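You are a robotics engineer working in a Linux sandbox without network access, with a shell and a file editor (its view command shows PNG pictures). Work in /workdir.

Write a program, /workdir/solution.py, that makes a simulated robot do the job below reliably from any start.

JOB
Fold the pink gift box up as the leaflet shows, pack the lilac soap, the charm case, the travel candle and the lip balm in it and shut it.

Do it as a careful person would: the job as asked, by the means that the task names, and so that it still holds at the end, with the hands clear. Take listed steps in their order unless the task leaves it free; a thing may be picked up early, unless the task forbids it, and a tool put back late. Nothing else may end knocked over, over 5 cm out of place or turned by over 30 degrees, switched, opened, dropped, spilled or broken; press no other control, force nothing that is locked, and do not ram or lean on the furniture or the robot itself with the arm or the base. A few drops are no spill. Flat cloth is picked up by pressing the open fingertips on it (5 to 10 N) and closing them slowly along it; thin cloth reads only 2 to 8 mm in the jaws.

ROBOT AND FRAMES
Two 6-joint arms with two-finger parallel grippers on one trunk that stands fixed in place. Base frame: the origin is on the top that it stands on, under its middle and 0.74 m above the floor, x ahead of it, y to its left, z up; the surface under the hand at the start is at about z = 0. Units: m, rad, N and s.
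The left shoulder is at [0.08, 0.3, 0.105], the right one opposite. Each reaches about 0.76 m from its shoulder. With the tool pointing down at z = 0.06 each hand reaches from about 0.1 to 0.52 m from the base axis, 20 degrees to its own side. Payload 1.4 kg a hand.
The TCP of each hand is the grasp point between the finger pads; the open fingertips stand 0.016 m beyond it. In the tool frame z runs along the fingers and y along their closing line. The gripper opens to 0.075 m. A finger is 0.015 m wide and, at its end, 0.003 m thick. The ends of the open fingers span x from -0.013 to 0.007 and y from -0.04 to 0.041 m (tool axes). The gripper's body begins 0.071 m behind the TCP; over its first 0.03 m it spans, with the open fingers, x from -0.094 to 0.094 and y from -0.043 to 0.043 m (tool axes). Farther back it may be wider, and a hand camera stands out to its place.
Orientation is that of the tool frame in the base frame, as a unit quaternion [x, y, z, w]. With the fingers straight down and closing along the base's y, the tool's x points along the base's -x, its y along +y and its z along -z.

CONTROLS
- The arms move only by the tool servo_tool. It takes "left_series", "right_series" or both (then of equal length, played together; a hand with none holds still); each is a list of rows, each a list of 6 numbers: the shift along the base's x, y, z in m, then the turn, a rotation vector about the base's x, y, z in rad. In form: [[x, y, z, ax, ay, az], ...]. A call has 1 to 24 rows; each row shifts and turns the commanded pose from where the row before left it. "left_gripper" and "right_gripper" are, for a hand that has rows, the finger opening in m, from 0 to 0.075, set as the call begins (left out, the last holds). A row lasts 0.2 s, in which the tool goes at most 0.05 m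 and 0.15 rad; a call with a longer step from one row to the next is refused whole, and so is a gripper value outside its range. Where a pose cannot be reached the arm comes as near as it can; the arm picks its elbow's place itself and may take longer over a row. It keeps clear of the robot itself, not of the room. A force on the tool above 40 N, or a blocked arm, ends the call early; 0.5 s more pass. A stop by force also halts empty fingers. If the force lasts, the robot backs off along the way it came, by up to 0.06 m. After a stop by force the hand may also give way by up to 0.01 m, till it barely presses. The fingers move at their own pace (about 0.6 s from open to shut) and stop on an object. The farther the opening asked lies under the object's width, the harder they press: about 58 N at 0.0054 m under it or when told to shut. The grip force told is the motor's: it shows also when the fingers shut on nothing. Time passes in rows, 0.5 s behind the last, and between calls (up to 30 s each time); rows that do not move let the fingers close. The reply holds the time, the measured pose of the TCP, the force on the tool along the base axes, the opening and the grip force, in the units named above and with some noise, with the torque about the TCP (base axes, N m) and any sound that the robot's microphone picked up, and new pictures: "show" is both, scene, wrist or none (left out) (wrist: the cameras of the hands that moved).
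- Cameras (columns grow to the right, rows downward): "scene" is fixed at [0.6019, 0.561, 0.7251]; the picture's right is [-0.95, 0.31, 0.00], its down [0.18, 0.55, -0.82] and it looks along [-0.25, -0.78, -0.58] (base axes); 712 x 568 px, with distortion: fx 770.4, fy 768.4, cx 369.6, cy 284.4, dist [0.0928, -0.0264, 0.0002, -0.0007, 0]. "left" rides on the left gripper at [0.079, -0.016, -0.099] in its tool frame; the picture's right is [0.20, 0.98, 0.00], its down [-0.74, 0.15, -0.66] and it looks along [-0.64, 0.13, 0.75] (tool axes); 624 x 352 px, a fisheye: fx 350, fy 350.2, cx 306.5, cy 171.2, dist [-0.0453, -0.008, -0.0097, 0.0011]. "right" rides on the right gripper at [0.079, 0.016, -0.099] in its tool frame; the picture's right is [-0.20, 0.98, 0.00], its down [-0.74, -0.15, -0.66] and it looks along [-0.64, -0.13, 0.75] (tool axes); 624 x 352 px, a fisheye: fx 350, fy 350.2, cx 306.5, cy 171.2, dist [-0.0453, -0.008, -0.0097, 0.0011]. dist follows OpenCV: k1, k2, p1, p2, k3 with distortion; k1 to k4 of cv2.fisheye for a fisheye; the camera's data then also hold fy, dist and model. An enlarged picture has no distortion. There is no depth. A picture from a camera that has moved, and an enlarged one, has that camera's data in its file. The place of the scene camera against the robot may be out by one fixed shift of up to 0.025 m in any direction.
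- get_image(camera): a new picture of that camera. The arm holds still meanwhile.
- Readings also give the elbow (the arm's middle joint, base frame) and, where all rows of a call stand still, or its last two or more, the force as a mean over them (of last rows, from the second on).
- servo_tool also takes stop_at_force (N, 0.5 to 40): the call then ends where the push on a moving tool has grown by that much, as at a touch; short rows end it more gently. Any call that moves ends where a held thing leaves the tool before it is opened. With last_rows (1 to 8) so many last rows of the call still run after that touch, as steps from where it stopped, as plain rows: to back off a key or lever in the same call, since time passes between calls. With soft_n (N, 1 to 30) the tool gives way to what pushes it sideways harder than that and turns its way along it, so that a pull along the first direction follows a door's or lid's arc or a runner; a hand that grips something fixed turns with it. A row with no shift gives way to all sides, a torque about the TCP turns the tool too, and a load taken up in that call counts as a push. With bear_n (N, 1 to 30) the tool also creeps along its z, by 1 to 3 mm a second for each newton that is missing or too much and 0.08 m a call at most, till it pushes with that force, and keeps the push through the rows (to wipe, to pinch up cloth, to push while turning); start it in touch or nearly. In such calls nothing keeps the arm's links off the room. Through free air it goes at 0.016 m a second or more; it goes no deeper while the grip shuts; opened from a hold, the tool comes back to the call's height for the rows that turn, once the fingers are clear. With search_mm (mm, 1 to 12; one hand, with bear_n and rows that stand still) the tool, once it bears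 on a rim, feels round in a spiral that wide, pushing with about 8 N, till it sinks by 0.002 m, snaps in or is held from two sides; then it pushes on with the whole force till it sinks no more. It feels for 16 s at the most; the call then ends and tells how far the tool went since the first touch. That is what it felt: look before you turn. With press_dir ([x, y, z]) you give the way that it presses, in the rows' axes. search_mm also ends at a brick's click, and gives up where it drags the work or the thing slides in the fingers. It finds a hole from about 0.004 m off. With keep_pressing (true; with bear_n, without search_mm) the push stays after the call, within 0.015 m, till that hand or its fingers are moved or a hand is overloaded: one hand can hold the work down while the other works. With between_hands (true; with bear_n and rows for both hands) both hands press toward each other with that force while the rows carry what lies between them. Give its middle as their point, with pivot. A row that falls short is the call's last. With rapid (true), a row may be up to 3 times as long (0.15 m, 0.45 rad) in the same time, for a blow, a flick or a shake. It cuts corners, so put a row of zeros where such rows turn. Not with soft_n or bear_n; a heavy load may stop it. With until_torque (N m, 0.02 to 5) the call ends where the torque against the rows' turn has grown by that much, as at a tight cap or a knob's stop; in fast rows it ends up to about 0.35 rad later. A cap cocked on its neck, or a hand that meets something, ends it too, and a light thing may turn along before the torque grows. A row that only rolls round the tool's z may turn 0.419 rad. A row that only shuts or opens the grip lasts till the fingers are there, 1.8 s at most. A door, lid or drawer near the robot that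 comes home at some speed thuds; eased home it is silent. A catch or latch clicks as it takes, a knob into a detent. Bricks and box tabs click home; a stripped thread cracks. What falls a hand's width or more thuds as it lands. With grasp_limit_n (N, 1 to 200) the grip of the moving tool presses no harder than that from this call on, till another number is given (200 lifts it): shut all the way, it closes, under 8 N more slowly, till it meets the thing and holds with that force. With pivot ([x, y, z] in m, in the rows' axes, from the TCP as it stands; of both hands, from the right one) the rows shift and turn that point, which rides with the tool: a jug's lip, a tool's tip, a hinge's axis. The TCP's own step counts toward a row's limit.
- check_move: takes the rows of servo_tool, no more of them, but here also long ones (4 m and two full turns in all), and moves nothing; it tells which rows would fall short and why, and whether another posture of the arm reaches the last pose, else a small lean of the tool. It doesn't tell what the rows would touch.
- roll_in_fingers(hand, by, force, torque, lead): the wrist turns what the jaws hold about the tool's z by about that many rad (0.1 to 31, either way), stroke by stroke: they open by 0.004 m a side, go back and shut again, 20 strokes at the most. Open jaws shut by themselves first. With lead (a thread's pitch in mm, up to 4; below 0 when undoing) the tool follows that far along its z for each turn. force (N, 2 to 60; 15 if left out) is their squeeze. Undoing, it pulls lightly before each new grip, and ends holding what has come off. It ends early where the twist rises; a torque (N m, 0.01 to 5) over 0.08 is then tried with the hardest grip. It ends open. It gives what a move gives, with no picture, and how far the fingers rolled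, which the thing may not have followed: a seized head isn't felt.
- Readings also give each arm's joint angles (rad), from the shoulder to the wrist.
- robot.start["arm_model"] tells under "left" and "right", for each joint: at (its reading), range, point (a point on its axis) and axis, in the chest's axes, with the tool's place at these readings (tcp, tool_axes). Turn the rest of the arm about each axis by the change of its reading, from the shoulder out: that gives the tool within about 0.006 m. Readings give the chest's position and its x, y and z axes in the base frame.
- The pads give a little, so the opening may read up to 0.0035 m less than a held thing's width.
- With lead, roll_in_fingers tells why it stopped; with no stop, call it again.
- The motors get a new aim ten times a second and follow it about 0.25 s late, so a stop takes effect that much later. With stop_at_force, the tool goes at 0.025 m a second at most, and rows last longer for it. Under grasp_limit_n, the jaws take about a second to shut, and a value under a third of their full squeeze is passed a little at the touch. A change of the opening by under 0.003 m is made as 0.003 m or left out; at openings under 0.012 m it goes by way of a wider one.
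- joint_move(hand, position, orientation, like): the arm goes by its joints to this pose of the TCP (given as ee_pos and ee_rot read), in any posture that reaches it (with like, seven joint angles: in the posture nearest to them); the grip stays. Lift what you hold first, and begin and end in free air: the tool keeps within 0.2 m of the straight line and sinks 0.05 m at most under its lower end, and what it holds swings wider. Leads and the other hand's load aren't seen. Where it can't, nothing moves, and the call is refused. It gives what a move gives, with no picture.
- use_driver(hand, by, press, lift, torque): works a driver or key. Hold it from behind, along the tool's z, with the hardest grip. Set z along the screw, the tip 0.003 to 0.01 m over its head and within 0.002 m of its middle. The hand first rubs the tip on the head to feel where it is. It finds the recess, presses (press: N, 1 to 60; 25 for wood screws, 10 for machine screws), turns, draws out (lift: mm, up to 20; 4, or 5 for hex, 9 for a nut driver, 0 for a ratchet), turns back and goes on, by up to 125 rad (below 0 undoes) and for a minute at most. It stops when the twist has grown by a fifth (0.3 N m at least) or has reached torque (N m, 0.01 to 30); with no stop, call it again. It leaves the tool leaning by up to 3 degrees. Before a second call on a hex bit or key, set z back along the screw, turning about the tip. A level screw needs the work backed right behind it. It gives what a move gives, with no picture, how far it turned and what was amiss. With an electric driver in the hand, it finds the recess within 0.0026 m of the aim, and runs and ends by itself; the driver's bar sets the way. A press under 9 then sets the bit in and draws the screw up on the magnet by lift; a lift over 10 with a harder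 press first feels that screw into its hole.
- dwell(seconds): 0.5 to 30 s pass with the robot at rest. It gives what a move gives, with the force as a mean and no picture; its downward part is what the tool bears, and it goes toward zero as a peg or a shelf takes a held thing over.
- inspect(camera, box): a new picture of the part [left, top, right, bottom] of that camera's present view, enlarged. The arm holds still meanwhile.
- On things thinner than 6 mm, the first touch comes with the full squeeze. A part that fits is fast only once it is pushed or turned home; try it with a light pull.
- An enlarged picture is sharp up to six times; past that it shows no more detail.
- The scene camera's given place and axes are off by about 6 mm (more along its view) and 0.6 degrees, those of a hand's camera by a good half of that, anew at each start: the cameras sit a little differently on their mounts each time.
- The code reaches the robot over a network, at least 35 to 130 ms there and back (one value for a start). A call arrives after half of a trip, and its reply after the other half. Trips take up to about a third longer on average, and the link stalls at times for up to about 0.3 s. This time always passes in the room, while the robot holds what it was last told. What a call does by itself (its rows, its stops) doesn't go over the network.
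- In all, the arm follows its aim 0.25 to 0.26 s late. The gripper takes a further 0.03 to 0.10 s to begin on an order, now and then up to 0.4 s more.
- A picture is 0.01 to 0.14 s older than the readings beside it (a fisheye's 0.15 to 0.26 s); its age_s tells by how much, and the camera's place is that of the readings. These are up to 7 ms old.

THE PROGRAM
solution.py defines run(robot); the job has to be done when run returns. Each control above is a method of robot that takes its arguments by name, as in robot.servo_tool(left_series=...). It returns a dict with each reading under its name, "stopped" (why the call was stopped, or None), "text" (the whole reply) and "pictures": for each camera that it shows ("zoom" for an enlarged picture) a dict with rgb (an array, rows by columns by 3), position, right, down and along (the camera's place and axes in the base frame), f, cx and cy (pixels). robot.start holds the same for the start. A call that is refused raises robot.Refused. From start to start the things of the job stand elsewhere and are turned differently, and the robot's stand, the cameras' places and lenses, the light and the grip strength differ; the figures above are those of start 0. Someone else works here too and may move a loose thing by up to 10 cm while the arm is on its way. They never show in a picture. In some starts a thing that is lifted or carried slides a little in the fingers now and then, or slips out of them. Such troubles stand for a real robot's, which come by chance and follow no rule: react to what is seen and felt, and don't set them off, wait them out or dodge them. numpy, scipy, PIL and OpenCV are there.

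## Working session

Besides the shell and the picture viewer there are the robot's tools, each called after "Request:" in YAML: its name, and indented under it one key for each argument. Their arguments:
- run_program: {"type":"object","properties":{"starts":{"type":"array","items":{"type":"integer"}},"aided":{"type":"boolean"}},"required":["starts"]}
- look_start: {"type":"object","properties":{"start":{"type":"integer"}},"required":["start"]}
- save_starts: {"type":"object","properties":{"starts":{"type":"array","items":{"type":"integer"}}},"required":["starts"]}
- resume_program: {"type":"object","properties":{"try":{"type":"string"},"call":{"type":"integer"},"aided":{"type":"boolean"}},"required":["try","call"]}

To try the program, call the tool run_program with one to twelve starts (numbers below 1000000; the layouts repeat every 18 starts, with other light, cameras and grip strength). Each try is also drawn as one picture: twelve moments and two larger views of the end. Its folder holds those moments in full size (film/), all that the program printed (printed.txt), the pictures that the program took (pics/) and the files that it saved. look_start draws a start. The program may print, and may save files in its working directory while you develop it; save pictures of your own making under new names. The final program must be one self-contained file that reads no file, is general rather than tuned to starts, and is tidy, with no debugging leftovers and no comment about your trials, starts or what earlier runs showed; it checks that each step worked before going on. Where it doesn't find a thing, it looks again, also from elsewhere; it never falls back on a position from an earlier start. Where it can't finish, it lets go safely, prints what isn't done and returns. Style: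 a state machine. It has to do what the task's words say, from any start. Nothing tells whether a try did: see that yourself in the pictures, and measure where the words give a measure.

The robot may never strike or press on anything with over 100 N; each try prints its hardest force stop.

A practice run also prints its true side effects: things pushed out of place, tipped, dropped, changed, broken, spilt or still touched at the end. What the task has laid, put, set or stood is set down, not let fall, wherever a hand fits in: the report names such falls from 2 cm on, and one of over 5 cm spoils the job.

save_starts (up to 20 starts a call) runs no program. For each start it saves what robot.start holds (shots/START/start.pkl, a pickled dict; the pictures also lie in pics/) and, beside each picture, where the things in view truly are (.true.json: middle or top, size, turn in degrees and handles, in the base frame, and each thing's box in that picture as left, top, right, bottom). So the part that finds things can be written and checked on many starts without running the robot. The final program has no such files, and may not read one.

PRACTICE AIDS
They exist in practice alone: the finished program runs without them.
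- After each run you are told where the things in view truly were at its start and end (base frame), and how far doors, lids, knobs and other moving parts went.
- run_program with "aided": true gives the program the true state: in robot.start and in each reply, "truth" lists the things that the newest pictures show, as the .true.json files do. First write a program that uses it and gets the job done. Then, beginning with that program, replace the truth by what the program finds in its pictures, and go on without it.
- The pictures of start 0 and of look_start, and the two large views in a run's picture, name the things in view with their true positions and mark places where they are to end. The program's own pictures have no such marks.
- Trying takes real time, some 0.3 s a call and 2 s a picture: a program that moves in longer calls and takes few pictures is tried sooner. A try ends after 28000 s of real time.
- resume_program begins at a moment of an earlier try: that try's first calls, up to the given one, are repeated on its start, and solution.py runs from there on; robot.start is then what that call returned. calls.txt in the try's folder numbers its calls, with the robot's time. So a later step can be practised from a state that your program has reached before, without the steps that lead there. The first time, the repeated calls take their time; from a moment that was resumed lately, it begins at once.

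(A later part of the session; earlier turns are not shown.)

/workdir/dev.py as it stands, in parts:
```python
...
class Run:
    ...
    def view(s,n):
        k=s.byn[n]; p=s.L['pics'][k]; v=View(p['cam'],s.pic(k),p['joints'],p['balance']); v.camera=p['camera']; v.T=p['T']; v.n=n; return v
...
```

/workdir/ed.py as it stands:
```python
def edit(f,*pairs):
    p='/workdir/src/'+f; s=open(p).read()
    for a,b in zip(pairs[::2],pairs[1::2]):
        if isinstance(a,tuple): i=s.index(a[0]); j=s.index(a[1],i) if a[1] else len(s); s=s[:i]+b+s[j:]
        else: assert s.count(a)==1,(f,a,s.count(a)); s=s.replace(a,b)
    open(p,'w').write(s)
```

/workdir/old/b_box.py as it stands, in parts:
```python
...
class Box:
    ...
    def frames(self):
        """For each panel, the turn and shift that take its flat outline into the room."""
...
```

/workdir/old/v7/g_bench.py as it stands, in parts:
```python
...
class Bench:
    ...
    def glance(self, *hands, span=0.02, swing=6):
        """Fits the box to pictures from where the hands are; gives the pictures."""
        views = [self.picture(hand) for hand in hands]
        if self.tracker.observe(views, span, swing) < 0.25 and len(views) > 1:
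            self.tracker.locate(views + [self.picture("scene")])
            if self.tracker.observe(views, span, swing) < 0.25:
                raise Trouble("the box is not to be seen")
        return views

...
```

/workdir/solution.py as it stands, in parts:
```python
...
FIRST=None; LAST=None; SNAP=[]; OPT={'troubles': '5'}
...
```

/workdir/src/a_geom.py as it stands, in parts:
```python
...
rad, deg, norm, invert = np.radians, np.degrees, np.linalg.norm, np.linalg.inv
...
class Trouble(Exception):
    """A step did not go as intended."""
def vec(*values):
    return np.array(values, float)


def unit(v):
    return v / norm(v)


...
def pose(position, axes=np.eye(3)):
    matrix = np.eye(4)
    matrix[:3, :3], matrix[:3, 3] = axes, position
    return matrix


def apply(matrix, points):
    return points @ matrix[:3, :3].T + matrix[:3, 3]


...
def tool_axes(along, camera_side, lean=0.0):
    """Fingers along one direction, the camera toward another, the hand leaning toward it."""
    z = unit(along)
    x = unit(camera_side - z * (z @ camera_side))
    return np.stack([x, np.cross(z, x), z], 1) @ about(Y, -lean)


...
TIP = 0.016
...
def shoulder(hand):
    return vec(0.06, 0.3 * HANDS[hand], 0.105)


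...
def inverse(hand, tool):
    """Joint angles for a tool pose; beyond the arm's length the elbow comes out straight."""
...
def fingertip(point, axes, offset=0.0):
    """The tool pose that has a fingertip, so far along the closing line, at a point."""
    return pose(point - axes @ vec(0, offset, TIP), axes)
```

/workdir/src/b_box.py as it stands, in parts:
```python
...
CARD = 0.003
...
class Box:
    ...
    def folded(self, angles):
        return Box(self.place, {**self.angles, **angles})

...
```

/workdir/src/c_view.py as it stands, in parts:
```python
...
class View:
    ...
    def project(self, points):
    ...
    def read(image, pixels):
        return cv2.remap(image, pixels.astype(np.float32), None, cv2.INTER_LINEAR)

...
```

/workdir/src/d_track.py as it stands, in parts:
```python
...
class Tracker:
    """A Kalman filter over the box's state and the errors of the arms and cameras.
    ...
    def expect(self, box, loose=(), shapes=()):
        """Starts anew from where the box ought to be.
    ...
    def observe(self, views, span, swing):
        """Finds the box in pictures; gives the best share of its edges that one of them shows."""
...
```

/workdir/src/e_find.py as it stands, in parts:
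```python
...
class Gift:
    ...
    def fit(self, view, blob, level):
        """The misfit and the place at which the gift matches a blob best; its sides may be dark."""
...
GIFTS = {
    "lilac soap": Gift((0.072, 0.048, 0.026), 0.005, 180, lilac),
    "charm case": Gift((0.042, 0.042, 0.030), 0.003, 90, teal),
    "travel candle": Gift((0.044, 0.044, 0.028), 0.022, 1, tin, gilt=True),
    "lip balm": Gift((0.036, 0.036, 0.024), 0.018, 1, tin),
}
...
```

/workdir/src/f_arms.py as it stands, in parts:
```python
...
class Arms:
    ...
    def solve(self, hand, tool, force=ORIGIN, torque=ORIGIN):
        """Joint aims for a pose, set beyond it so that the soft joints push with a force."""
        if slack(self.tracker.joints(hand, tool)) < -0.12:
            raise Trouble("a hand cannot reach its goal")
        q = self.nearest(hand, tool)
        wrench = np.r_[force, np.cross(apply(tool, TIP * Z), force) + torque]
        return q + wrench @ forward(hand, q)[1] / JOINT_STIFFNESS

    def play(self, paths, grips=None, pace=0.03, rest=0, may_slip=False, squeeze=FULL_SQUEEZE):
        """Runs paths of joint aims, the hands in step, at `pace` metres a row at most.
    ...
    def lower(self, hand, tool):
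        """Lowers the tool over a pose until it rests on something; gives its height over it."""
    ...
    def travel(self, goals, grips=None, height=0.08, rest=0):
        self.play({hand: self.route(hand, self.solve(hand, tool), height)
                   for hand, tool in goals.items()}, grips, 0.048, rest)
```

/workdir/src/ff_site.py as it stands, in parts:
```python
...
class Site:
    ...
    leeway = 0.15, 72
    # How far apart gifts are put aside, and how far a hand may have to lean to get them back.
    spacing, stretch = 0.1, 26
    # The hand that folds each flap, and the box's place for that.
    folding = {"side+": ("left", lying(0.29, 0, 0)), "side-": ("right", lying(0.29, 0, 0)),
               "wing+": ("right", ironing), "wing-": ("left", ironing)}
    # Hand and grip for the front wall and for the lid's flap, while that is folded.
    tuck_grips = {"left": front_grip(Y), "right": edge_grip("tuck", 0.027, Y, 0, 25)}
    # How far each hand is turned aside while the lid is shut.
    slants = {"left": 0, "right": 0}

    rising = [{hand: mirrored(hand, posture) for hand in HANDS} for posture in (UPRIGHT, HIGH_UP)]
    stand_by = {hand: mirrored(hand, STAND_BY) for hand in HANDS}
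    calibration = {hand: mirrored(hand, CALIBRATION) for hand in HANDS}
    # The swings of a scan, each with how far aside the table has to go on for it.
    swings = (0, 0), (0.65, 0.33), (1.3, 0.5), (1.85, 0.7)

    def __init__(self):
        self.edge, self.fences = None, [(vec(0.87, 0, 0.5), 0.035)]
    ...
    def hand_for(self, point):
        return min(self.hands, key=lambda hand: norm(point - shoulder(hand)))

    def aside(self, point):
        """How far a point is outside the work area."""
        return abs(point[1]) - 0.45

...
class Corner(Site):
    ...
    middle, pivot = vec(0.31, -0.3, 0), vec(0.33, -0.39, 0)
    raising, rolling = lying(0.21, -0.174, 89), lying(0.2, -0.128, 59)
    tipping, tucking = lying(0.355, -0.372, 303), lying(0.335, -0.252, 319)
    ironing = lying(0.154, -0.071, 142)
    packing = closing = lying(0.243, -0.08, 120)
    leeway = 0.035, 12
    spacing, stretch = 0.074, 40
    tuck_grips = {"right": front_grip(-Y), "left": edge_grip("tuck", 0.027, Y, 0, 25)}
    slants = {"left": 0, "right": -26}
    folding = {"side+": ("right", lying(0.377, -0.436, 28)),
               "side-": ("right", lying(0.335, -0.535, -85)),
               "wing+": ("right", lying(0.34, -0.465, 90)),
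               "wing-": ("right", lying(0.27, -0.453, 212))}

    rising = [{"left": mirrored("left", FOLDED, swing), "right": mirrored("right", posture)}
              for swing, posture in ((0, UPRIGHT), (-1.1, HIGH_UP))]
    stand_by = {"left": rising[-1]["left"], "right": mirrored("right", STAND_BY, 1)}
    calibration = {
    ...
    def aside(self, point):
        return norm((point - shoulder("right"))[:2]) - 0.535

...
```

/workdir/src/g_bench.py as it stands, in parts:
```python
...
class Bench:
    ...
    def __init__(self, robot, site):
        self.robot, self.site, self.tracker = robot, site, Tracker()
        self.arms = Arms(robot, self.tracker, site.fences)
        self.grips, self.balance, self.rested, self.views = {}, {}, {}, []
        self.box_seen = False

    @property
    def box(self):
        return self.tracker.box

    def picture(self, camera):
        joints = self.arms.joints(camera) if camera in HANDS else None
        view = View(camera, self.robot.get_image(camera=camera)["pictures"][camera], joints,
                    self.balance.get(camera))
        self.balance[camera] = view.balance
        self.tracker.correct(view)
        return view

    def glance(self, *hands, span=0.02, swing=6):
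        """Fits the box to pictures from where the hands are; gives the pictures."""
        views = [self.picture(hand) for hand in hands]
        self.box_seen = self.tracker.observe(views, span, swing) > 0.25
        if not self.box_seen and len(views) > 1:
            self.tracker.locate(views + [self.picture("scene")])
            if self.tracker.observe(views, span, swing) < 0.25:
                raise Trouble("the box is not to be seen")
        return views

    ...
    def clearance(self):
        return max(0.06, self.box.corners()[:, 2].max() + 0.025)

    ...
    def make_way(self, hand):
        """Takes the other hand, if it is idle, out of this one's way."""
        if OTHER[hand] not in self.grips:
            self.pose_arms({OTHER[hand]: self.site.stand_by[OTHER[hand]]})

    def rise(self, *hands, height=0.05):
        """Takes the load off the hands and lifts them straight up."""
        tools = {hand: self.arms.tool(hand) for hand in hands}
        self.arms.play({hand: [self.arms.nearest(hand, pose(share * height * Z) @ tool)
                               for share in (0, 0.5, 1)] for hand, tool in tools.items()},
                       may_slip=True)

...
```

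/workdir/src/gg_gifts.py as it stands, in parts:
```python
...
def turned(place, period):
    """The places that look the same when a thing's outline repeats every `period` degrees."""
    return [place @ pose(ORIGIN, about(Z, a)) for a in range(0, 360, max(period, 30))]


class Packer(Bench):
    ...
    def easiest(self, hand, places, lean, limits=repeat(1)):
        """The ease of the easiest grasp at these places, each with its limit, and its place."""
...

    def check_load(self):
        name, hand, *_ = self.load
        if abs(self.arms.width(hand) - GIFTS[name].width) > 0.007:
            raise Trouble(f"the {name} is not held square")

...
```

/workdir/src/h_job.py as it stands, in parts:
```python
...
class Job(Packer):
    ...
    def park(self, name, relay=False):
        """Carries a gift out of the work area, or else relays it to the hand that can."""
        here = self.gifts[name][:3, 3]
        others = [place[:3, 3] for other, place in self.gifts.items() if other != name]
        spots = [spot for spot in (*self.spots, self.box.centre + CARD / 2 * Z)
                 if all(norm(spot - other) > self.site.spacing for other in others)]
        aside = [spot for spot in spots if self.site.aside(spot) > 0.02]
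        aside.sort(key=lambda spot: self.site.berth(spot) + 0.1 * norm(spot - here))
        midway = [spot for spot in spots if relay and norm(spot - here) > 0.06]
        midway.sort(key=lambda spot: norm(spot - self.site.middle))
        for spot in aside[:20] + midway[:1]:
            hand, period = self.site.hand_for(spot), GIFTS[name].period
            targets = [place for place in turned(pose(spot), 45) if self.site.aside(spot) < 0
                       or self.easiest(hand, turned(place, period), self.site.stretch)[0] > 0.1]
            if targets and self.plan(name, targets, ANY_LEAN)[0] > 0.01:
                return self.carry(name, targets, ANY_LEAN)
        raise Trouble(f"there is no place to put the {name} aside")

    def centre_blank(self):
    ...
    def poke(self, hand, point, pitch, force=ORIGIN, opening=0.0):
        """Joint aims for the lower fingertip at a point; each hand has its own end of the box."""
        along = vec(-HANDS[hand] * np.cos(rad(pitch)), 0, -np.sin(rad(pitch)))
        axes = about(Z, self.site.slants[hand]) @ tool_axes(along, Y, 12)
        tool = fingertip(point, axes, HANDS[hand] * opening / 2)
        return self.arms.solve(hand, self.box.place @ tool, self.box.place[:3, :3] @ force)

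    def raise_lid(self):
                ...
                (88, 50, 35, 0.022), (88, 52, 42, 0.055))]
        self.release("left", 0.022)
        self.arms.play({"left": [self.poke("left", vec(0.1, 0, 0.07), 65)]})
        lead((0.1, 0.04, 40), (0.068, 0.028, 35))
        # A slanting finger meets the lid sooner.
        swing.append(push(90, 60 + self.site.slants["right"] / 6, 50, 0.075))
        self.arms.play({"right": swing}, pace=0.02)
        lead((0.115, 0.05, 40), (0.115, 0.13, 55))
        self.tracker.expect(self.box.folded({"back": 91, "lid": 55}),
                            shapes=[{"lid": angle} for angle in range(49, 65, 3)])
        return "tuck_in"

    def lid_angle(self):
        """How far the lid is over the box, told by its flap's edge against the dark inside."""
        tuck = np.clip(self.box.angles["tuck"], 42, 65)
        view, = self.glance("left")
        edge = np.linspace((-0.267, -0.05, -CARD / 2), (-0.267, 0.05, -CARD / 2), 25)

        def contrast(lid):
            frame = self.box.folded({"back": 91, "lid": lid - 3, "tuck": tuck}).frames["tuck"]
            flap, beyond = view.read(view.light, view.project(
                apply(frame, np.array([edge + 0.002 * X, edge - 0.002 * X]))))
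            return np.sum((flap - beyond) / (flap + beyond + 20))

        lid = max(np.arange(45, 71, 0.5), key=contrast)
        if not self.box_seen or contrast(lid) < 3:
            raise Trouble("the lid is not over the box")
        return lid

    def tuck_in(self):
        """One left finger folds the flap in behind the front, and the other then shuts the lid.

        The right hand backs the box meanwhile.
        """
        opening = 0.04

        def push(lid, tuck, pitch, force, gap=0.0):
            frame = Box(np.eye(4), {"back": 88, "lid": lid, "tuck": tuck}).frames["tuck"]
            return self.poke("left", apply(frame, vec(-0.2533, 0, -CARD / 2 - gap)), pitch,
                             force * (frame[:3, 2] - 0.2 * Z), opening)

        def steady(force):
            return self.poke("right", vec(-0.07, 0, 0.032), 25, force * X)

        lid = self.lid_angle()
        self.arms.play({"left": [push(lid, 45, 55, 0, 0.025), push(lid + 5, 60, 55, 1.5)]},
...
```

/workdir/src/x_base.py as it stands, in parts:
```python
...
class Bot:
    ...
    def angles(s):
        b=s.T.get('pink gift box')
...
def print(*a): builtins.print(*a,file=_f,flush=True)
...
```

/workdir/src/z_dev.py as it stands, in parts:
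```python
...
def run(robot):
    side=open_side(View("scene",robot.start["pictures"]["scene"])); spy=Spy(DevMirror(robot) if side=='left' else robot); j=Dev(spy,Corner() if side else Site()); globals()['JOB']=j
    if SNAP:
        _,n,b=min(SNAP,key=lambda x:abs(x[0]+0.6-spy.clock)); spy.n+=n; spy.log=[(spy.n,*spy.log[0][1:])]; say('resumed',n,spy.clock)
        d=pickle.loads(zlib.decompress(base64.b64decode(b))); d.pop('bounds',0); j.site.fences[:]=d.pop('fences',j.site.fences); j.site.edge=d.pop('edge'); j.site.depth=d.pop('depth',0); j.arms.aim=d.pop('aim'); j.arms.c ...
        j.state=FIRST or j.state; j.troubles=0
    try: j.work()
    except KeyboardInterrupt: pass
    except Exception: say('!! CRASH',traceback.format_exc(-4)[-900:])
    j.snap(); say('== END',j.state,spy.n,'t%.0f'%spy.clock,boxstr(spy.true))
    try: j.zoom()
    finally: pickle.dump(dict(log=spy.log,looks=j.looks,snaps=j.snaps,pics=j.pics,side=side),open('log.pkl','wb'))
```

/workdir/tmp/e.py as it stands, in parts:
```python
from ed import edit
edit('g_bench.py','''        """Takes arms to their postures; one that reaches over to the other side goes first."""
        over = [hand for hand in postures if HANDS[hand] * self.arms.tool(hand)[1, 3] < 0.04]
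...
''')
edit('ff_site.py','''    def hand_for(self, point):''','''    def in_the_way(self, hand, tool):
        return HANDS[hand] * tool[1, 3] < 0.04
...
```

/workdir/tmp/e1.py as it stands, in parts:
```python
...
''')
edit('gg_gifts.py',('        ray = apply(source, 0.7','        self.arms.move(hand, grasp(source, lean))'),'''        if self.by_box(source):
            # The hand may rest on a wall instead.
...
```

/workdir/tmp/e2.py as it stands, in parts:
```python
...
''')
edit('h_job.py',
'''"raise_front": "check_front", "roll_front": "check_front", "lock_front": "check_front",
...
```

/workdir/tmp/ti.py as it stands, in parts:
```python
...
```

```bash
cd /workdir && python3 - <<'EOF'
from ed import edit
edit('gg_gifts.py','''    def check_load(self):
''','''    def draw_near(self, name, hand):
        """Slides a gift that is too far off to be gripped toward a hand, under its fingertips."""
        top = apply(self.gifts.pop(name), GIFTS[name].height * Z)
        inward = unit((shoulder(hand) - top) * (1, 1, 0))
        tool = fingertip(top - 0.012 * inward, tool_axes(-Z, inward, 48))
        self.make_way(hand)
        self.arms.travel({hand: pose(0.025 * Z) @ tool}, {hand: 0.015}, self.clearance())
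        tool = pose(self.arms.lower(hand, tool) * Z) @ tool
        self.arms.play({hand: [self.arms.solve(hand, pose(way * inward) @ tool, -4 * Z)
                               for way in (0, 0.035, 0.07)]}, pace=0.018)
        self.rise(hand)

    def check_load(self):
''')
edit('h_job.py','''            targets = [place for place in turned(pose(spot), 45) if self.site.aside(spot) < 0
                       or self.easiest(hand, turned(place, period), self.site.stretch)[0] > 0.1]
''','''            farther = pose(0.03 * unit((spot - shoulder(hand)) * (1, 1, 0)))
            targets = [place for place in turned(pose(spot), 45) if self.site.aside(spot) < 0
                       or self.easiest(hand, turned(farther @ place, period),
                                       self.site.stretch)[0] > 0.1]
''','''        raise Trouble(f"there is no place to put the {name} aside")
''','''        hand = self.site.hand_for(here)
        if norm(here - shoulder(hand)) < 0.56:
            raise Trouble(f"there is no place to put the {name} aside")
        return self.draw_near(name, hand)
''','''        self.tracker.expect(self.box.folded({"back": 91, "lid": 55}),
                            shapes=[{"lid": angle} for angle in range(49, 65, 3)])
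''','''        self.tracker.expect(self.box.folded({"back": 91, "lid": 55}))
''',('''        tuck = np.clip(self.box.angles["tuck"], 42, 65)
''','''    def tuck_in(self):'''),'''        view, angles = self.picture("left"), np.arange(45, 71, 0.5)
        edge = np.linspace((-0.267, -0.05, -CARD / 2), (-0.267, 0.05, -CARD / 2), 25)

        def contrast(lid):
            tuck = np.clip(self.box.angles["tuck"], 42, 65)
            frame = self.box.folded({"back": 91, "lid": lid - 3, "tuck": tuck}).frames["tuck"]
            flap, beyond = view.read(view.light, view.project(
                apply(frame, np.array([edge + 0.002 * X, edge - 0.002 * X]))))
            return np.sum((flap - beyond) / (flap + beyond + 20))

        self.tracker.expect(self.box.folded({"lid": max(angles, key=contrast)}))
        share, lid = self.tracker.fit(view, self.box), max(angles, key=contrast)
        if share < 0.25 or contrast(lid) < 3:
            raise Trouble("the lid is not over the box")
        return lid

''','''        opening = 0.04

        def push(lid, tuck, pitch, force, gap=0.0):
''','''        # A finger that has slid off the flap is set nearer to the crease the next time.
        opening, radius = 0.04, self.site.leverage - 0.004 * (self.visits["tuck_in"] % 2 == 0)

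        def push(lid, tuck, pitch, force, gap=0.0):
''','''            return self.poke("left", apply(frame, vec(-0.2533, 0, -CARD / 2 - gap)), pitch,
''','''            return self.poke("left", apply(frame, vec(-0.2323 - radius, 0, -CARD / 2 - gap)), pitch,
''')
edit('ff_site.py','''    # How far each hand is turned aside while the lid is shut.
    slants = {"left": 0, "right": 0}
''','''    # How far each hand is turned aside while the lid is shut, and how far from its crease the
    # lid's flap is pushed.
    slants, leverage = {"left": 0, "right": 0}, 0.02
''','''    slants = {"left": 0, "right": -26}
''','''    slants, leverage = {"left": 0, "right": -26}, 0.0165
''')
edit('g_bench.py','''        self.box_seen = False
''','','''        self.box_seen = self.tracker.observe(views, span, swing) > 0.25
        if not self.box_seen and len(views) > 1:
''','''        if self.tracker.observe(views, span, swing) < 0.25 and len(views) > 1:
''')
EOF
./mkdev troubles=2 from=078_start22:raise_lid,078_start58:raise_lid,078_start40:pack:3,078_start94:pack:2 last=press_home
```

```text
resume 078_start22 call 740 clock 1218.3
resume 078_start58 call 739 clock 1153.4
resume 078_start40 call 652 clock 1049.6
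resume 078_start94 call 712 clock 1098.6
```

Request:
resume_program:
  try: "078_start58"
  call: 739
  aided: true

```text
start 58: the program crashed; ended at 1154 s after 0 calls; force stops 0; side effects: none; picture: runs/079_start58/film.png
truly, at the start (base frame, m): pink gift box middle [0.279, -0.375, 0.002], turned -18.0 degrees; lilac soap middle [0.154, -0.106, 0.013], turned -106.0 degrees; pink gift box inside top [0.279, -0.374, 0.003], turned -18.0 degrees; charm case middle [0.037, -0.109, 0.015], turned -102.0 degrees; travel candle middle [0.477, -0.445, 0.014], turned 169.0 degrees; lip balm middle [0.28, -0.601, 0.012], turned -128.0 degrees; pink gift box right back ear middle [0.413, -0.326, 0.002], turned to 0.0 degrees (shut 90.0, open 0.0); pink gift box right lid wing middle [0.429, -0.241, 0.002], turned to 0.0 degrees (shut 90.0, open 0.0); pink gift box back wall middle [0.305, -0.291, 0.002], turned to -0.0 degrees (shut 90.0, open 0.0); pink gift box lid middle [0.33, -0.212, 0.002], turned to -0.0 degrees (shut 90.0, open 0.0); pink gift box right side middle [0.386, -0.41, 0.002], turned to 0.0 degrees (shut 90.0, open 0.0); pink gift box lid flap middle [0.354, -0.137, 0.002], turned to 0.0 degrees (shut 90.0, open 0.0); pink gift box left lid wing middle [0.233, -0.178, 0.002], turned to 0.0 degrees (shut 90.0, open 0.0); pink gift box left back ear middle [0.197, -0.258, 0.002], turned to 0.0 degrees (shut 90.0, open 0.0); pink gift box right front ear middle [0.359, -0.496, 0.002], turned to -0.0 degrees (shut 90.0, open 0.0); pink gift box front wall middle [0.252, -0.459, 0.002], turned to -0.0 degrees (shut 90.0, open 0.0)
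truly, at the end (base frame, m): pink gift box middle [0.249, -0.071, 0.002], turned -155.0 degrees; lilac soap middle [0.206, -0.093, 0.016], turned 25.0 degrees; pink gift box inside top [0.25, -0.072, 0.003], turned -155.0 degrees; charm case middle [0.288, -0.036, 0.018], turned -65.0 degrees; travel candle middle [0.277, -0.106, 0.017], turned -77.0 degrees; lip balm middle [0.242, -0.05, 0.015], turned -42.0 degrees; pink gift box wall top middle [0.222, -0.013, 0.045], turned to 80.5 degrees (shut 90.0, open 0.0); pink gift box right lid wing middle [0.24, -0.257, 0.047], turned to 89.8 degrees (shut 90.0, open 0.0); pink gift box right side middle [0.166, -0.11, 0.023], turned to 88.4 degrees (shut 90.0, open 0.0); pink gift box right back ear middle [0.215, -0.159, 0.024], turned to 85.4 degrees (shut 90.0, open 0.0); pink gift box lid flap middle [0.348, -0.284, 0.062], turned to 42.3 degrees (shut 90.0, open 0.0); pink gift box lid middle [0.32, -0.222, 0.031], turned to -0.6 degrees (shut 90.0, open 0.0); pink gift box inner wall middle [0.224, -0.017, 0.025], turned to 98.4 degrees (shut 90.0, open 0.0); pink gift box front wall middle [0.221, -0.01, 0.023], turned to 89.4 degrees (shut 90.0, open 0.0); pink gift box left lid wing middle [0.398, -0.184, 0.047], turned to 89.3 degrees (shut 90.0, open 0.0); pink gift box back wall middle [0.286, -0.15, 0.008], turned to 16.6 degrees (shut 90.0, open 0.0)
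truly, parts that move: pink gift box right back ear turns from 90 (shut) to 0 (open) degrees: 0 at the start, -1.4 to 164.9 on the way, 85.4 at the end; pink gift box right lid wing turns from 90 (shut) to 0 (open) degrees: 0 at the start, 0 to 172 on the way, 89.8 at the end; pink gift box back wall turns from 90 (shut) to 0 (open) degrees: -0 at the start, -0.7 to 18.7 on the way, 16.6 at the end; pink gift box lid turns from 90 (shut) to 0 (open) degrees: -0 at the start, -0.6 to 12.3 on the way, -0.6 at the end; pink gift box right side turns from 90 (shut) to 0 (open) degrees: 0 at the start, 0 to 136.3 on the way, 88.4 at the end; pink gift box lid flap turns from 90 (shut) to 0 (open) degrees: 0 at the start, 0 to 53.5 on the way, 42.3 at the end; pink gift box left lid wing turns from 90 (shut) to 0 (open) degrees: 0 at the start, 0 to 172 on the way, 89.3 at the end; pink gift box left back ear turns from 90 (shut) to 0 (open) degrees: 0 at the start, -1.4 to 165.3 on the way, 85.7 at the end
Traceback (most recent call last):
  File "solution.py", line 2354, in run
    side=open_side(View("scene",robot.start["pictures"]["scene"])); spy=Spy(DevMirror(robot) if side=='left' else robot); j=Dev(spy,Corner() if side else Site()); globals()['JOB']=j
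                                ~~~~~~~~~~~~~~~~~~~~~~~^^^^^^^^^
KeyError: 'scene'
```

Request:
resume_program:
  try: "078_start40"
  call: 652
  aided: true

```text
start 40: the program crashed; ended at 1050 s after 0 calls; force stops 0; side effects: none; picture: runs/080_start40/film.png
truly, at the start (base frame, m): pink gift box middle [0.279, -0.375, 0.002], turned -18.0 degrees; lilac soap middle [0.154, -0.106, 0.013], turned -106.0 degrees; pink gift box inside top [0.279, -0.374, 0.003], turned -18.0 degrees; charm case middle [0.037, -0.109, 0.015], turned -102.0 degrees; travel candle middle [0.477, -0.445, 0.014], turned 169.0 degrees; lip balm middle [0.28, -0.601, 0.012], turned -128.0 degrees; pink gift box right back ear middle [0.413, -0.326, 0.002], turned to 0.0 degrees (shut 90.0, open 0.0); pink gift box right lid wing middle [0.429, -0.241, 0.002], turned to 0.0 degrees (shut 90.0, open 0.0); pink gift box back wall middle [0.305, -0.291, 0.002], turned to -0.0 degrees (shut 90.0, open 0.0); pink gift box lid middle [0.33, -0.212, 0.002], turned to -0.0 degrees (shut 90.0, open 0.0); pink gift box right side middle [0.386, -0.41, 0.002], turned to 0.0 degrees (shut 90.0, open 0.0); pink gift box lid flap middle [0.354, -0.137, 0.002], turned to 0.0 degrees (shut 90.0, open 0.0); pink gift box left lid wing middle [0.233, -0.178, 0.002], turned to 0.0 degrees (shut 90.0, open 0.0); pink gift box left back ear middle [0.197, -0.258, 0.002], turned to 0.0 degrees (shut 90.0, open 0.0); pink gift box right front ear middle [0.359, -0.496, 0.002], turned to -0.0 degrees (shut 90.0, open 0.0); pink gift box front wall middle [0.252, -0.459, 0.002], turned to -0.0 degrees (shut 90.0, open 0.0)
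truly, at the end (base frame, m): pink gift box middle [0.247, -0.077, 0.002], turned -150.0 degrees; lilac soap middle [0.695, -0.393, 0.013], turned -89.0 degrees; pink gift box inside top [0.248, -0.079, 0.003], turned -150.0 degrees; charm case middle [0.618, -0.449, 0.015], turned 2.0 degrees; travel candle middle [0.585, -0.53, 0.014], turned 124.0 degrees; lip balm middle [0.579, -0.6, 0.012], turned -83.0 degrees; pink gift box wall top middle [0.216, -0.022, 0.045], turned to 76.8 degrees (shut 90.0, open 0.0); pink gift box right side middle [0.167, -0.123, 0.023], turned to 89.5 degrees (shut 90.0, open 0.0); pink gift box right lid wing middle [0.253, -0.265, 0.046], turned to 88.1 degrees (shut 90.0, open 0.0); pink gift box inner wall middle [0.217, -0.026, 0.025], turned to 102.0 degrees (shut 90.0, open 0.0); pink gift box right back ear middle [0.221, -0.167, 0.023], turned to 86.5 degrees (shut 90.0, open 0.0); pink gift box front wall middle [0.214, -0.019, 0.023], turned to 89.5 degrees (shut 90.0, open 0.0); pink gift box lid middle [0.33, -0.223, 0.03], turned to -0.7 degrees (shut 90.0, open 0.0); pink gift box lid flap middle [0.364, -0.282, 0.061], turned to 42.3 degrees (shut 90.0, open 0.0); pink gift box left lid wing middle [0.404, -0.178, 0.046], turned to 90.4 degrees (shut 90.0, open 0.0); pink gift box back wall middle [0.29, -0.153, 0.008], turned to 16.4 degrees (shut 90.0, open 0.0)
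truly, parts that move: pink gift box right back ear turns from 90 (shut) to 0 (open) degrees: 0 at the start, -1.3 to 167.5 on the way, 86.5 at the end; pink gift box right lid wing turns from 90 (shut) to 0 (open) degrees: 0 at the start, 0 to 169.2 on the way, 88.1 at the end; pink gift box back wall turns from 90 (shut) to 0 (open) degrees: -0 at the start, -0.8 to 18.7 on the way, 16.4 at the end; pink gift box lid turns from 90 (shut) to 0 (open) degrees: -0 at the start, -0.7 to 11.8 on the way, -0.7 at the end; pink gift box right side turns from 90 (shut) to 0 (open) degrees: 0 at the start, 0 to 136.3 on the way, 89.5 at the end; pink gift box lid flap turns from 90 (shut) to 0 (open) degrees: 0 at the start, 0 to 52.5 on the way, 42.3 at the end; pink gift box left lid wing turns from 90 (shut) to 0 (open) degrees: 0 at the start, 0 to 172 on the way, 90.4 at the end; pink gift box left back ear turns from 90 (shut) to 0 (open) degrees: 0 at the start, -1.4 to 165.5 on the way, 85.7 at the end
Traceback (most recent call last):
  File "solution.py", line 2354, in run
    side=open_side(View("scene",robot.start["pictures"]["scene"])); spy=Spy(DevMirror(robot) if side=='left' else robot); j=Dev(spy,Corner() if side else Site()); globals()['JOB']=j
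                                ~~~~~~~~~~~~~~~~~~~~~~~^^^^^^^^^
KeyError: 'scene'
```

```bash
cd /workdir; ls -la --time-style=full-iso runs/079_start58 runs/080_start40 solution.py | head -30
```

```text
-rw-r--r-- 1 agent agent 288336 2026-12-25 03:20:02.503932085 +0000 solution.py

runs/079_start58:
total 1632
drwxr-xr-x   4 agent agent    4096 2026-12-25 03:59:44.616857411 +0000 .
drwxr-xr-x 169 agent agent    4096 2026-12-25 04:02:55.868864401 +0000 ..
-rw-r--r--   1 agent agent   16795 1970-01-01 00:00:00.000000000 +0000 calls.txt
drwxr-xr-x   2 agent agent    4096 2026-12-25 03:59:44.612857411 +0000 film
-rw-r--r--   1 agent agent 1338668 1970-01-01 00:00:00.000000000 +0000 film.png
-rw-r--r--   1 agent agent       0 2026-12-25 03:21:54.840774453 +0000 out.txt
drwxr-xr-x   2 agent agent    4096 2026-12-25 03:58:30.665591768 +0000 pics
-rw-r--r--   1 agent agent     557 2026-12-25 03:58:30.684854709 +0000 printed.txt
-rw-r--r--   1 agent agent  288336 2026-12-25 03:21:54.008367719 +0000 solution.py

runs/080_start40:
total 1596
drwxr-xr-x   4 agent agent    4096 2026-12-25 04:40:42.620947249 +0000 .
drwxr-xr-x 169 agent agent    4096 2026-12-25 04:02:55.868864401 +0000 ..
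-rw-r--r--   1 agent agent   14735 1970-01-01 00:00:00.000000000 +0000 calls.txt
drwxr-xr-x   2 agent agent    4096 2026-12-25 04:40:42.612947249 +0000 film
-rw-r--r--   1 agent agent 1304895 1970-01-01 00:00:00.000000000 +0000 film.png
-rw-r--r--   1 agent agent       0 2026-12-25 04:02:56.840864437 +0000 out.txt
drwxr-xr-x   2 agent agent    4096 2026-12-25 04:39:31.932944666 +0000 pics
-rw-r--r--   1 agent agent     557 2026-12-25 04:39:31.952944666 +0000 printed.txt
-rw-r--r--   1 agent agent  288336 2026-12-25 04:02:55.875096240 +0000 solution.py
```

```bash
cd /workdir && sed -i 's/    side=open_side(View("scene",robot.start\["pictures"\]\["scene"\]));/    side=OPT.get("side") or open_side(View("scene",robot.start["pictures"]["scene"]));/' src/z_dev.py && grep -c 'OPT.get("side")' src/z_dev.py && python3 - <<'EOF'
import re
s=open('/workdir/src/z_dev.py').read()
s=s.replace("j.state=FIRST or j.state; j.troubles=0","j.state=FIRST or j.state; j.troubles=0\n        if 'span' in OPT: OPT['until']=spy.clock+float(OPT['span'])")
open('/workdir/src/z_dev.py','w').write(s)
EOF
./mkdev side=right span=55 troubles=2 from=078_start58:raise_lid,078_start40:pack:3 last=press_home; (timeout 170 python3 dry.py 4 0 2>&1 | tail -8 | cut -c1-200)
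```

```text
1
resume 078_start58 call 739 clock 1153.4
resume 078_start40 call 652 clock 1049.6
pack/make_way/pose_arms l slack=-205, l wall=-133,
pack/draw_near/travel r slack=-52,
pack/draw_near/lower r slack=-200,
pack/park/draw_near r slack=-184,
pack/draw_near/rise r slack=-210,
pack/look/pose_arms l slack=-218, l room=-7, l wall=-359, l leaf cam=10, r slack=-528,
== END pack 668 t58 (247,-78,2) h120 ba=16 tu=42 be+86 w+88 be-86 w-90
```

Request:
resume_program:
  try: "078_start58"
  call: 739
  aided: true

```text
start 58: the program ran to its end; ended at 1211 s after 41 calls; force stops 0; side effects: none; picture: runs/081_start58/film.png
truly, at the start (base frame, m): pink gift box middle [0.279, -0.375, 0.002], turned -18.0 degrees; lilac soap middle [0.154, -0.106, 0.013], turned -106.0 degrees; pink gift box inside top [0.279, -0.374, 0.003], turned -18.0 degrees; charm case middle [0.037, -0.109, 0.015], turned -102.0 degrees; travel candle middle [0.477, -0.445, 0.014], turned 169.0 degrees; lip balm middle [0.28, -0.601, 0.012], turned -128.0 degrees; pink gift box right back ear middle [0.413, -0.326, 0.002], turned to 0.0 degrees (shut 90.0, open 0.0); pink gift box right lid wing middle [0.429, -0.241, 0.002], turned to 0.0 degrees (shut 90.0, open 0.0); pink gift box back wall middle [0.305, -0.291, 0.002], turned to -0.0 degrees (shut 90.0, open 0.0); pink gift box lid middle [0.33, -0.212, 0.002], turned to -0.0 degrees (shut 90.0, open 0.0); pink gift box right side middle [0.386, -0.41, 0.002], turned to 0.0 degrees (shut 90.0, open 0.0); pink gift box lid flap middle [0.354, -0.137, 0.002], turned to 0.0 degrees (shut 90.0, open 0.0); pink gift box left lid wing middle [0.233, -0.178, 0.002], turned to 0.0 degrees (shut 90.0,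 open 0.0); pink gift box left back ear middle [0.197, -0.258, 0.002], turned to 0.0 degrees (shut 90.0, open 0.0); pink gift box right front ear middle [0.359, -0.496, 0.002], turned to -0.0 degrees (shut 90.0, open 0.0); pink gift box front wall middle [0.252, -0.459, 0.002], turned to -0.0 degrees (shut 90.0, open 0.0)
truly, at the end (base frame, m): pink gift box middle [0.252, -0.078, 0.002], turned -151.0 degrees; pink gift box inside top [0.253, -0.08, 0.003], turned -151.0 degrees; pink gift box lid middle [0.256, -0.085, 0.047], turned to 90.8 degrees (shut 90.0, open 0.0); pink gift box right lid wing middle [0.178, -0.124, 0.031], turned to 89.4 degrees (shut 90.0, open 0.0); pink gift box wall top middle [0.221, -0.023, 0.045], turned to 79.8 degrees (shut 90.0, open 0.0); pink gift box right side middle [0.172, -0.123, 0.023], turned to 88.7 degrees (shut 90.0, open 0.0); pink gift box right front ear middle [0.165, -0.054, 0.024], turned to 89.5 degrees (shut 90.0, open 0.0); pink gift box lid flap middle [0.225, -0.03, 0.033], turned to 88.2 degrees (shut 90.0, open 0.0); pink gift box right back ear middle [0.224, -0.167, 0.023], turned to 89.3 degrees (shut 90.0, open 0.0); pink gift box inner wall middle [0.223, -0.026, 0.025], turned to 99.1 degrees (shut 90.0, open 0.0); pink gift box front wall middle [0.22, -0.02, 0.023], turned to 89.4 degrees (shut 90.0, open 0.0); pink gift box back wall middle [0.285, -0.138, 0.023], turned to 86.8 degrees (shut 90.0, open 0.0); pink gift box left back ear middle [0.342, -0.101, 0.023], turned to 89.3 degrees (shut 90.0, open 0.0); pink gift box left lid wing middle [0.33, -0.04, 0.031], turned to 89.1 degrees (shut 90.0, open 0.0); pink gift box left side middle [0.332, -0.034, 0.023], turned to 89.2 degrees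 (shut 90.0, open 0.0); leaflet middle [0.453, 0.019, 0.133], turned -49.0 degrees
truly, parts that move: pink gift box right back ear turns from 90 (shut) to 0 (open) degrees: 0 at the start, 0 to 90 on the way, 89.3 at the end; pink gift box right lid wing turns from 90 (shut) to 0 (open) degrees: 0 at the start, 0 to 89.8 on the way, 89.4 at the end; pink gift box back wall turns from 90 (shut) to 0 (open) degrees: -0 at the start, -0 to 90.6 on the way, 86.8 at the end; pink gift box lid turns from 90 (shut) to 0 (open) degrees: -0 at the start, -0.6 to 90.8 on the way, 90.8 at the end; pink gift box right side turns from 90 (shut) to 0 (open) degrees: 0 at the start, 0 to 88.7 on the way, 88.7 at the end; pink gift box lid flap turns from 90 (shut) to 0 (open) degrees: 0 at the start, 0 to 94.9 on the way, 88.2 at the end; pink gift box left lid wing turns from 90 (shut) to 0 (open) degrees: 0 at the start, 0 to 89.3 on the way, 89.1 at the end; pink gift box left back ear turns from 90 (shut) to 0 (open) degrees: 0 at the start, 0 to 89.5 on the way, 89.3 at the end
```

```bash
cd /workdir && ./out 081 58 | cut -c1-160; python3 tmp/tj.py 081; python3 tmp/ti.py 081_start58
```

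```text
#### 081_start58
resumed 739 1154.6
== raise_lid 740 t1155 (249,-71,2) h115 ba=16 tu=42 be+85 w+90 be-86 w-89
  . look 748 r q0.63 -7 +5 +1.3
== tuck_in 758 t1186 (254,-82,2) h119 ba=91 li=57 tu=40 be+90 w+90 be-88 w-89
  . look 778 lr q0.48 -7 +4 +1.5
== check_lid 778 t1209 (252,-79,2) h119 ba=87 li=91 tu=88 be+89 w+89 be-89 w-89
== END press_home 778 t1209 (252,-79,2) h119 ba=87 li=91 tu=88 be+89 w+89 be-89 w-89
081_58 1 e66 t76 F1 | e66 t76 F1 | 63/52(22,-5) 72/61(20,-6) 72/90(17,-6) 74/95(17,-6) 80/94(16,-5)
081_start58 758 est-true in box frame [ 9.  3. -0.] {'back': (91, 91), 'lid': (55, 57), 'tuck': (39, 40)}
760 l [55, 1, 94] F [0, 0, 3] r [-2, 4, 86] F [0, 1, 0]
761 l [55, 1, 93] F [0, 0, 1] r [-74, 2, 29] F [-3, -1, -1]
762 l [59, 0, 70] F [0, 0, 3] r [-73, 2, 29] F [-5, -2, 0]
763 l [51, 0, 66] F [4, 0, 3] r [-73, 2, 29] F [-7, 0, -1]
764 l [50, 1, 62] F [5, 1, 2] r [-73, 2, 29] F [-7, 0, -1]
765 l [51, 0, 48] F [7, 0, -1] r [-73, 2, 29] F [-5, 0, -1]
766 l [51, 0, 44] F [7, -1, 0] r [-74, 2, 29] F [-6, -1, 0]
767 l [52, 1, 49] F [6, 0, 1] r [-74, 2, 28] F [-2, 0, 0]
768 l [56, 2, 53] F [0, 0, 0] r [-74, 3, 27] F [-1, -1, -1]
769 l [58, 3, 52] F [-1, 0, 2] r [-74, 3, 27] F [0, 0, 0]
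770 l [61, 3, 46] F [0, 0, 3] r [-74, 3, 27] F [0, 0, -1]
771 l [61, 3, 90] F [0, -1, -2] r [-74, 3, 27] F [0, -1, -1]
```

```bash
cd /workdir && for r in 072 073 075 077 078; do for d in runs/${r}_*; do echo $d $(stat -c %y $d/solution.py | cut -c12-19) $(stat -c %y $d/printed.txt 2>/dev/null| cut -c12-19) $(stat -c %y $d/film | cut -c12-19) $(wc -l < $d/calls.txt); done; done; uptime
```

```text
runs/072_start33 19:00:52 19:00:53 19:31:58 650
runs/072_start37 19:00:12 19:00:12 19:27:55 541
runs/072_start44 19:01:36 19:01:37 19:33:09 622
runs/072_start47 19:00:12 19:00:12 19:29:13 542
runs/072_start52 19:00:52 19:00:53 19:30:01 619
runs/072_start54 19:00:52 19:00:53 19:22:45 387
runs/072_start57 19:01:40 19:01:40 19:31:56 611
runs/072_start60 19:01:39 19:01:39 19:29:56 563
runs/072_start64 19:01:34 19:01:35 19:25:55 464
runs/072_start66 19:00:13 19:00:14 19:32:46 624
runs/072_start68 19:00:13 19:00:14 19:30:48 598
runs/072_start71 19:00:53 19:00:54 19:24:30 438
runs/073_start72 20:03:36 20:03:36 20:34:49 581
runs/073_start73 20:03:33 20:03:34 20:32:33 542
runs/073_start75 20:05:06 20:05:07 20:34:50 571
runs/073_start77 20:04:24 20:04:24 20:34:29 565
runs/073_start78 20:04:19 20:04:19 20:25:01 367
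runs/073_start79 20:05:07 20:05:07 20:31:56 531
runs/073_start81 20:03:35 20:03:36 20:31:04 516
runs/073_start82 20:04:19 20:04:19 20:27:18 427
runs/073_start84 20:04:19 20:04:19 20:34:47 574
runs/073_start89 20:03:36 20:03:36 20:27:53 457
runs/075_start20 23:07:04 23:38:06 23:39:22 645
runs/075_start22 23:07:05 23:07:05 23:44:54 763
runs/077_start10 00:48:44 00:48:45 01:25:28 602
runs/077_start17 00:50:31 00:50:31 01:24:57 585
runs/077_start20 00:52:05 00:52:06 01:37:42 881
runs/077_start22 00:52:08 00:52:09 01:51:05 1099
runs/077_start38 00:48:38 00:48:39 01:34:50 789
runs/077_start40 00:52:10 00:52:10 01:39:45 882
runs/077_start54 00:48:45 00:48:46 01:22:11 519
runs/077_start56 00:50:34 00:50:35 01:35:05 821
runs/077_start58 00:48:41 01:49:47 01:51:11 1132
runs/077_start74 00:50:33 00:50:34 01:32:24 782
runs/077_start94 00:50:37 01:56:10 01:57:32 1274
runs/078_start22 02:05:17 03:11:52 03:13:51 1162
runs/078_start40 02:04:28 02:04:29 02:43:04 672
runs/078_start58 02:04:27 03:13:42 03:15:35 1190
runs/078_start64 02:05:23 02:05:25 02:39:20 595
runs/078_start71 02:04:28 02:04:29 02:40:31 577
runs/078_start78 02:04:25 02:04:26 02:39:23 573
runs/078_start92 02:05:23 02:05:25 02:05:36
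runs/078_start94 02:05:22 02:05:23 02:44:25 726
 04:47:33 up 20:24,  0 users,  load average: 0.00, 0.03, 0.00bash: runs/078_start92/calls.txt: No such file or directory
```

```bash
cd /workdir && ./mkdev side=right span=30 troubles=1 from=078_start40:pack:3 last=press_home
```

```text
resume 078_start40 call 652 clock 1049.6
```

Request:
resume_program:
  try: "078_start40"
  call: 652
  aided: true

```text
start 40: the program ran to its end; ended at 1106 s after 36 calls; force stops 1, the hardest at 40 N; side effects: none; picture: runs/082_start40/film.png
truly, at the start (base frame, m): pink gift box middle [0.279, -0.375, 0.002], turned -18.0 degrees; lilac soap middle [0.154, -0.106, 0.013], turned -106.0 degrees; pink gift box inside top [0.279, -0.374, 0.003], turned -18.0 degrees; charm case middle [0.037, -0.109, 0.015], turned -102.0 degrees; travel candle middle [0.477, -0.445, 0.014], turned 169.0 degrees; lip balm middle [0.28, -0.601, 0.012], turned -128.0 degrees; pink gift box right back ear middle [0.413, -0.326, 0.002], turned to 0.0 degrees (shut 90.0, open 0.0); pink gift box right lid wing middle [0.429, -0.241, 0.002], turned to 0.0 degrees (shut 90.0, open 0.0); pink gift box back wall middle [0.305, -0.291, 0.002], turned to -0.0 degrees (shut 90.0, open 0.0); pink gift box lid middle [0.33, -0.212, 0.002], turned to -0.0 degrees (shut 90.0, open 0.0); pink gift box right side middle [0.386, -0.41, 0.002], turned to 0.0 degrees (shut 90.0, open 0.0); pink gift box lid flap middle [0.354, -0.137, 0.002], turned to 0.0 degrees (shut 90.0, open 0.0); pink gift box left lid wing middle [0.233, -0.178, 0.002], turned to 0.0 degrees (shut 90.0, open 0.0); pink gift box left back ear middle [0.197, -0.258, 0.002], turned to 0.0 degrees (shut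 90.0, open 0.0); pink gift box right front ear middle [0.359, -0.496, 0.002], turned to -0.0 degrees (shut 90.0, open 0.0); pink gift box front wall middle [0.252, -0.459, 0.002], turned to -0.0 degrees (shut 90.0, open 0.0)
truly, at the end (base frame, m): pink gift box middle [0.247, -0.077, 0.002], turned -150.0 degrees; lilac soap middle [0.683, -0.392, 0.013], turned -89.0 degrees; pink gift box inside top [0.248, -0.079, 0.003], turned -150.0 degrees; charm case middle [0.618, -0.449, 0.015], turned 2.0 degrees; travel candle middle [0.585, -0.53, 0.014], turned 124.0 degrees; lip balm middle [0.579, -0.6, 0.012], turned -83.0 degrees; pink gift box wall top middle [0.216, -0.022, 0.045], turned to 76.8 degrees (shut 90.0, open 0.0); pink gift box lid flap middle [0.364, -0.282, 0.061], turned to 42.3 degrees (shut 90.0, open 0.0); pink gift box front wall middle [0.214, -0.019, 0.023], turned to 89.5 degrees (shut 90.0, open 0.0); pink gift box inner wall middle [0.217, -0.026, 0.025], turned to 102.0 degrees (shut 90.0, open 0.0); pink gift box left lid wing middle [0.404, -0.178, 0.046], turned to 90.4 degrees (shut 90.0, open 0.0); pink gift box right front ear middle [0.16, -0.054, 0.023], turned to 89.5 degrees (shut 90.0, open 0.0); pink gift box lid middle [0.33, -0.223, 0.03], turned to -0.7 degrees (shut 90.0, open 0.0); pink gift box left side middle [0.327, -0.032, 0.023], turned to 89.5 degrees (shut 90.0, open 0.0); pink gift box right side middle [0.167, -0.123, 0.023], turned to 89.5 degrees (shut 90.0, open 0.0); leaflet middle [0.451, 0.013, 0.133], turned -50.0 degrees
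truly, parts that move: pink gift box right back ear turns from 90 (shut) to 0 (open) degrees: 0 at the start, 0 to 86.5 on the way, 86.5 at the end; pink gift box right lid wing turns from 90 (shut) to 0 (open) degrees: 0 at the start, 0 to 88.1 on the way, 88.1 at the end; pink gift box back wall turns from 90 (shut) to 0 (open) degrees: -0 at the start, -0 to 16.4 on the way, 16.4 at the end; pink gift box lid turns from 90 (shut) to 0 (open) degrees: -0 at the start, -0.7 to -0 on the way, -0.7 at the end; pink gift box right side turns from 90 (shut) to 0 (open) degrees: 0 at the start, 0 to 89.5 on the way, 89.5 at the end; pink gift box lid flap turns from 90 (shut) to 0 (open) degrees: 0 at the start, 0 to 42.3 on the way, 42.3 at the end; pink gift box left lid wing turns from 90 (shut) to 0 (open) degrees: 0 at the start, 0 to 90.4 on the way, 90.4 at the end; pink gift box left back ear turns from 90 (shut) to 0 (open) degrees: 0 at the start, 0 to 85.7 on the way, 85.7 at the end
```

```bash
cd /workdir && ./out 082 40 | cut -c1-160; python3 - <<'EOF'
from dev import *
R=Run('082_start40'); t=Tracker(); t.errors=pickle.loads(R.L['snaps'][0][1])['errors']; g=None
for n,name,k,x in R.L['log']:
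    for q in x.get('truth',[]):
        if q['name']=='lilac soap': g=q
    fn=[f for f,_ in x['where']]
    if name=='servo_tool' and ('draw_near' in fn or 'pick' in fn):
        h='right'; tool=t.tool(h,inverse(h,pose(x[h+'_ee_pos'],Rotation.from_quat(x[h+'_ee_rot']).as_matrix())))
        print(n,fn[-3:-1],(apply(tool,TIP*Z)*1e3).round(),np.round(x[h+'_wrist_force']),g and (np.round(g['centre'],3),round(g['yaw'])))
EOF
```

```text
#### 082_start40
resumed 652 1051.0
== pack 653 t1051 (247,-78,2) h120 ba=16 tu=42 be+86 w+88 be-86 w-90
  . gifts lilac [-10, 11] charm [-18, -1] trave [-10, 5] lip b [-4, 0]
  . look 665 lr q0.84 -4 +2 +0.8 to 86/77
== pack 665 t1074 (247,-78,2) h120 ba=16 tu=42 be+86 w+88 be-86 w-90
  . gifts lilac none charm [-18, -1] trave [-10, 5] lip b [-4, 0]
  . look 668 r q0.86 -4 +2 +0.9 to 86/77
  . look 670 r q0.29 -4 +2 +0.9 to 86/77
  . look 672 r q0.86 -4 +2 +0.9 to 86/77
  . look 674 r q0.69 -4 +2 +0.7 to 86/77
  . look 676 r q0.91 -4 +2 +0.7 to 86/77
  . look 678 r q0.93 -4 +2 +0.7 to 86/77
  . gifts lilac [-8, 10]
== END recover 686 t1105 (247,-78,2) h120 ba=16 tu=42 be+86 w+88 be-86 w-90
654 ['make_way', 'pose_arms'] [ 267. -162.  267.] [ 1. -1.  1.] (array([ 0.695, -0.393,  0.013]), -89)
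655 ['draw_near', 'travel'] [ 695. -381.   53.] [ 2. -1.  0.] (array([ 0.695, -0.393,  0.013]), -89)
656 ['draw_near', 'lower'] [ 696. -381.   47.] [-0.  0.  0.] (array([ 0.695, -0.393,  0.013]), -89)
657 ['draw_near', 'lower'] [ 699. -382.   41.] [ 1. -0.  1.] (array([ 0.695, -0.393,  0.013]), -89)
658 ['draw_near', 'lower'] [ 701. -384.   31.] [1. 1. 1.] (array([ 0.695, -0.394,  0.013]), -89)
659 ['draw_near', 'lower'] [ 703. -384.   33.] [ 3. -1.  1.] (array([ 0.695, -0.394,  0.013]), -89)
660 ['park', 'draw_near'] [ 616. -372.    5.] [ 3. -0.  0.] (array([ 0.685, -0.392,  0.013]), -90)
661 ['draw_near', 'rise'] [ 614. -371.   45.] [ 1.  0. -1.] (array([ 0.685, -0.392,  0.013]), -90)
681 ['draw_near', 'travel'] [ 688. -378.   61.] [ 3. -1.  1.] (array([ 0.685, -0.392,  0.013]), -90)
682 ['draw_near', 'lower'] [ 687. -378.   56.] [2. 0. 2.] (array([ 0.685, -0.392,  0.013]), -90)
683 ['draw_near', 'lower'] [ 691. -384.   44.] [-2. -0.  0.] (array([ 0.685, -0.392,  0.013]), -90)
684 ['draw_near', 'lower'] [ 694. -385.   31.] [2. 0. 2.] (array([ 0.685, -0.392,  0.013]), -90)
685 ['draw_near', 'lower'] [ 696. -385.   32.] [2. 0. 0.] (array([ 0.686, -0.392,  0.013]), -90)
686 ['park', 'draw_near'] [ 627. -374.    4.] [-3. -1.  4.] (array([ 0.683, -0.392,  0.013]), -89)
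```

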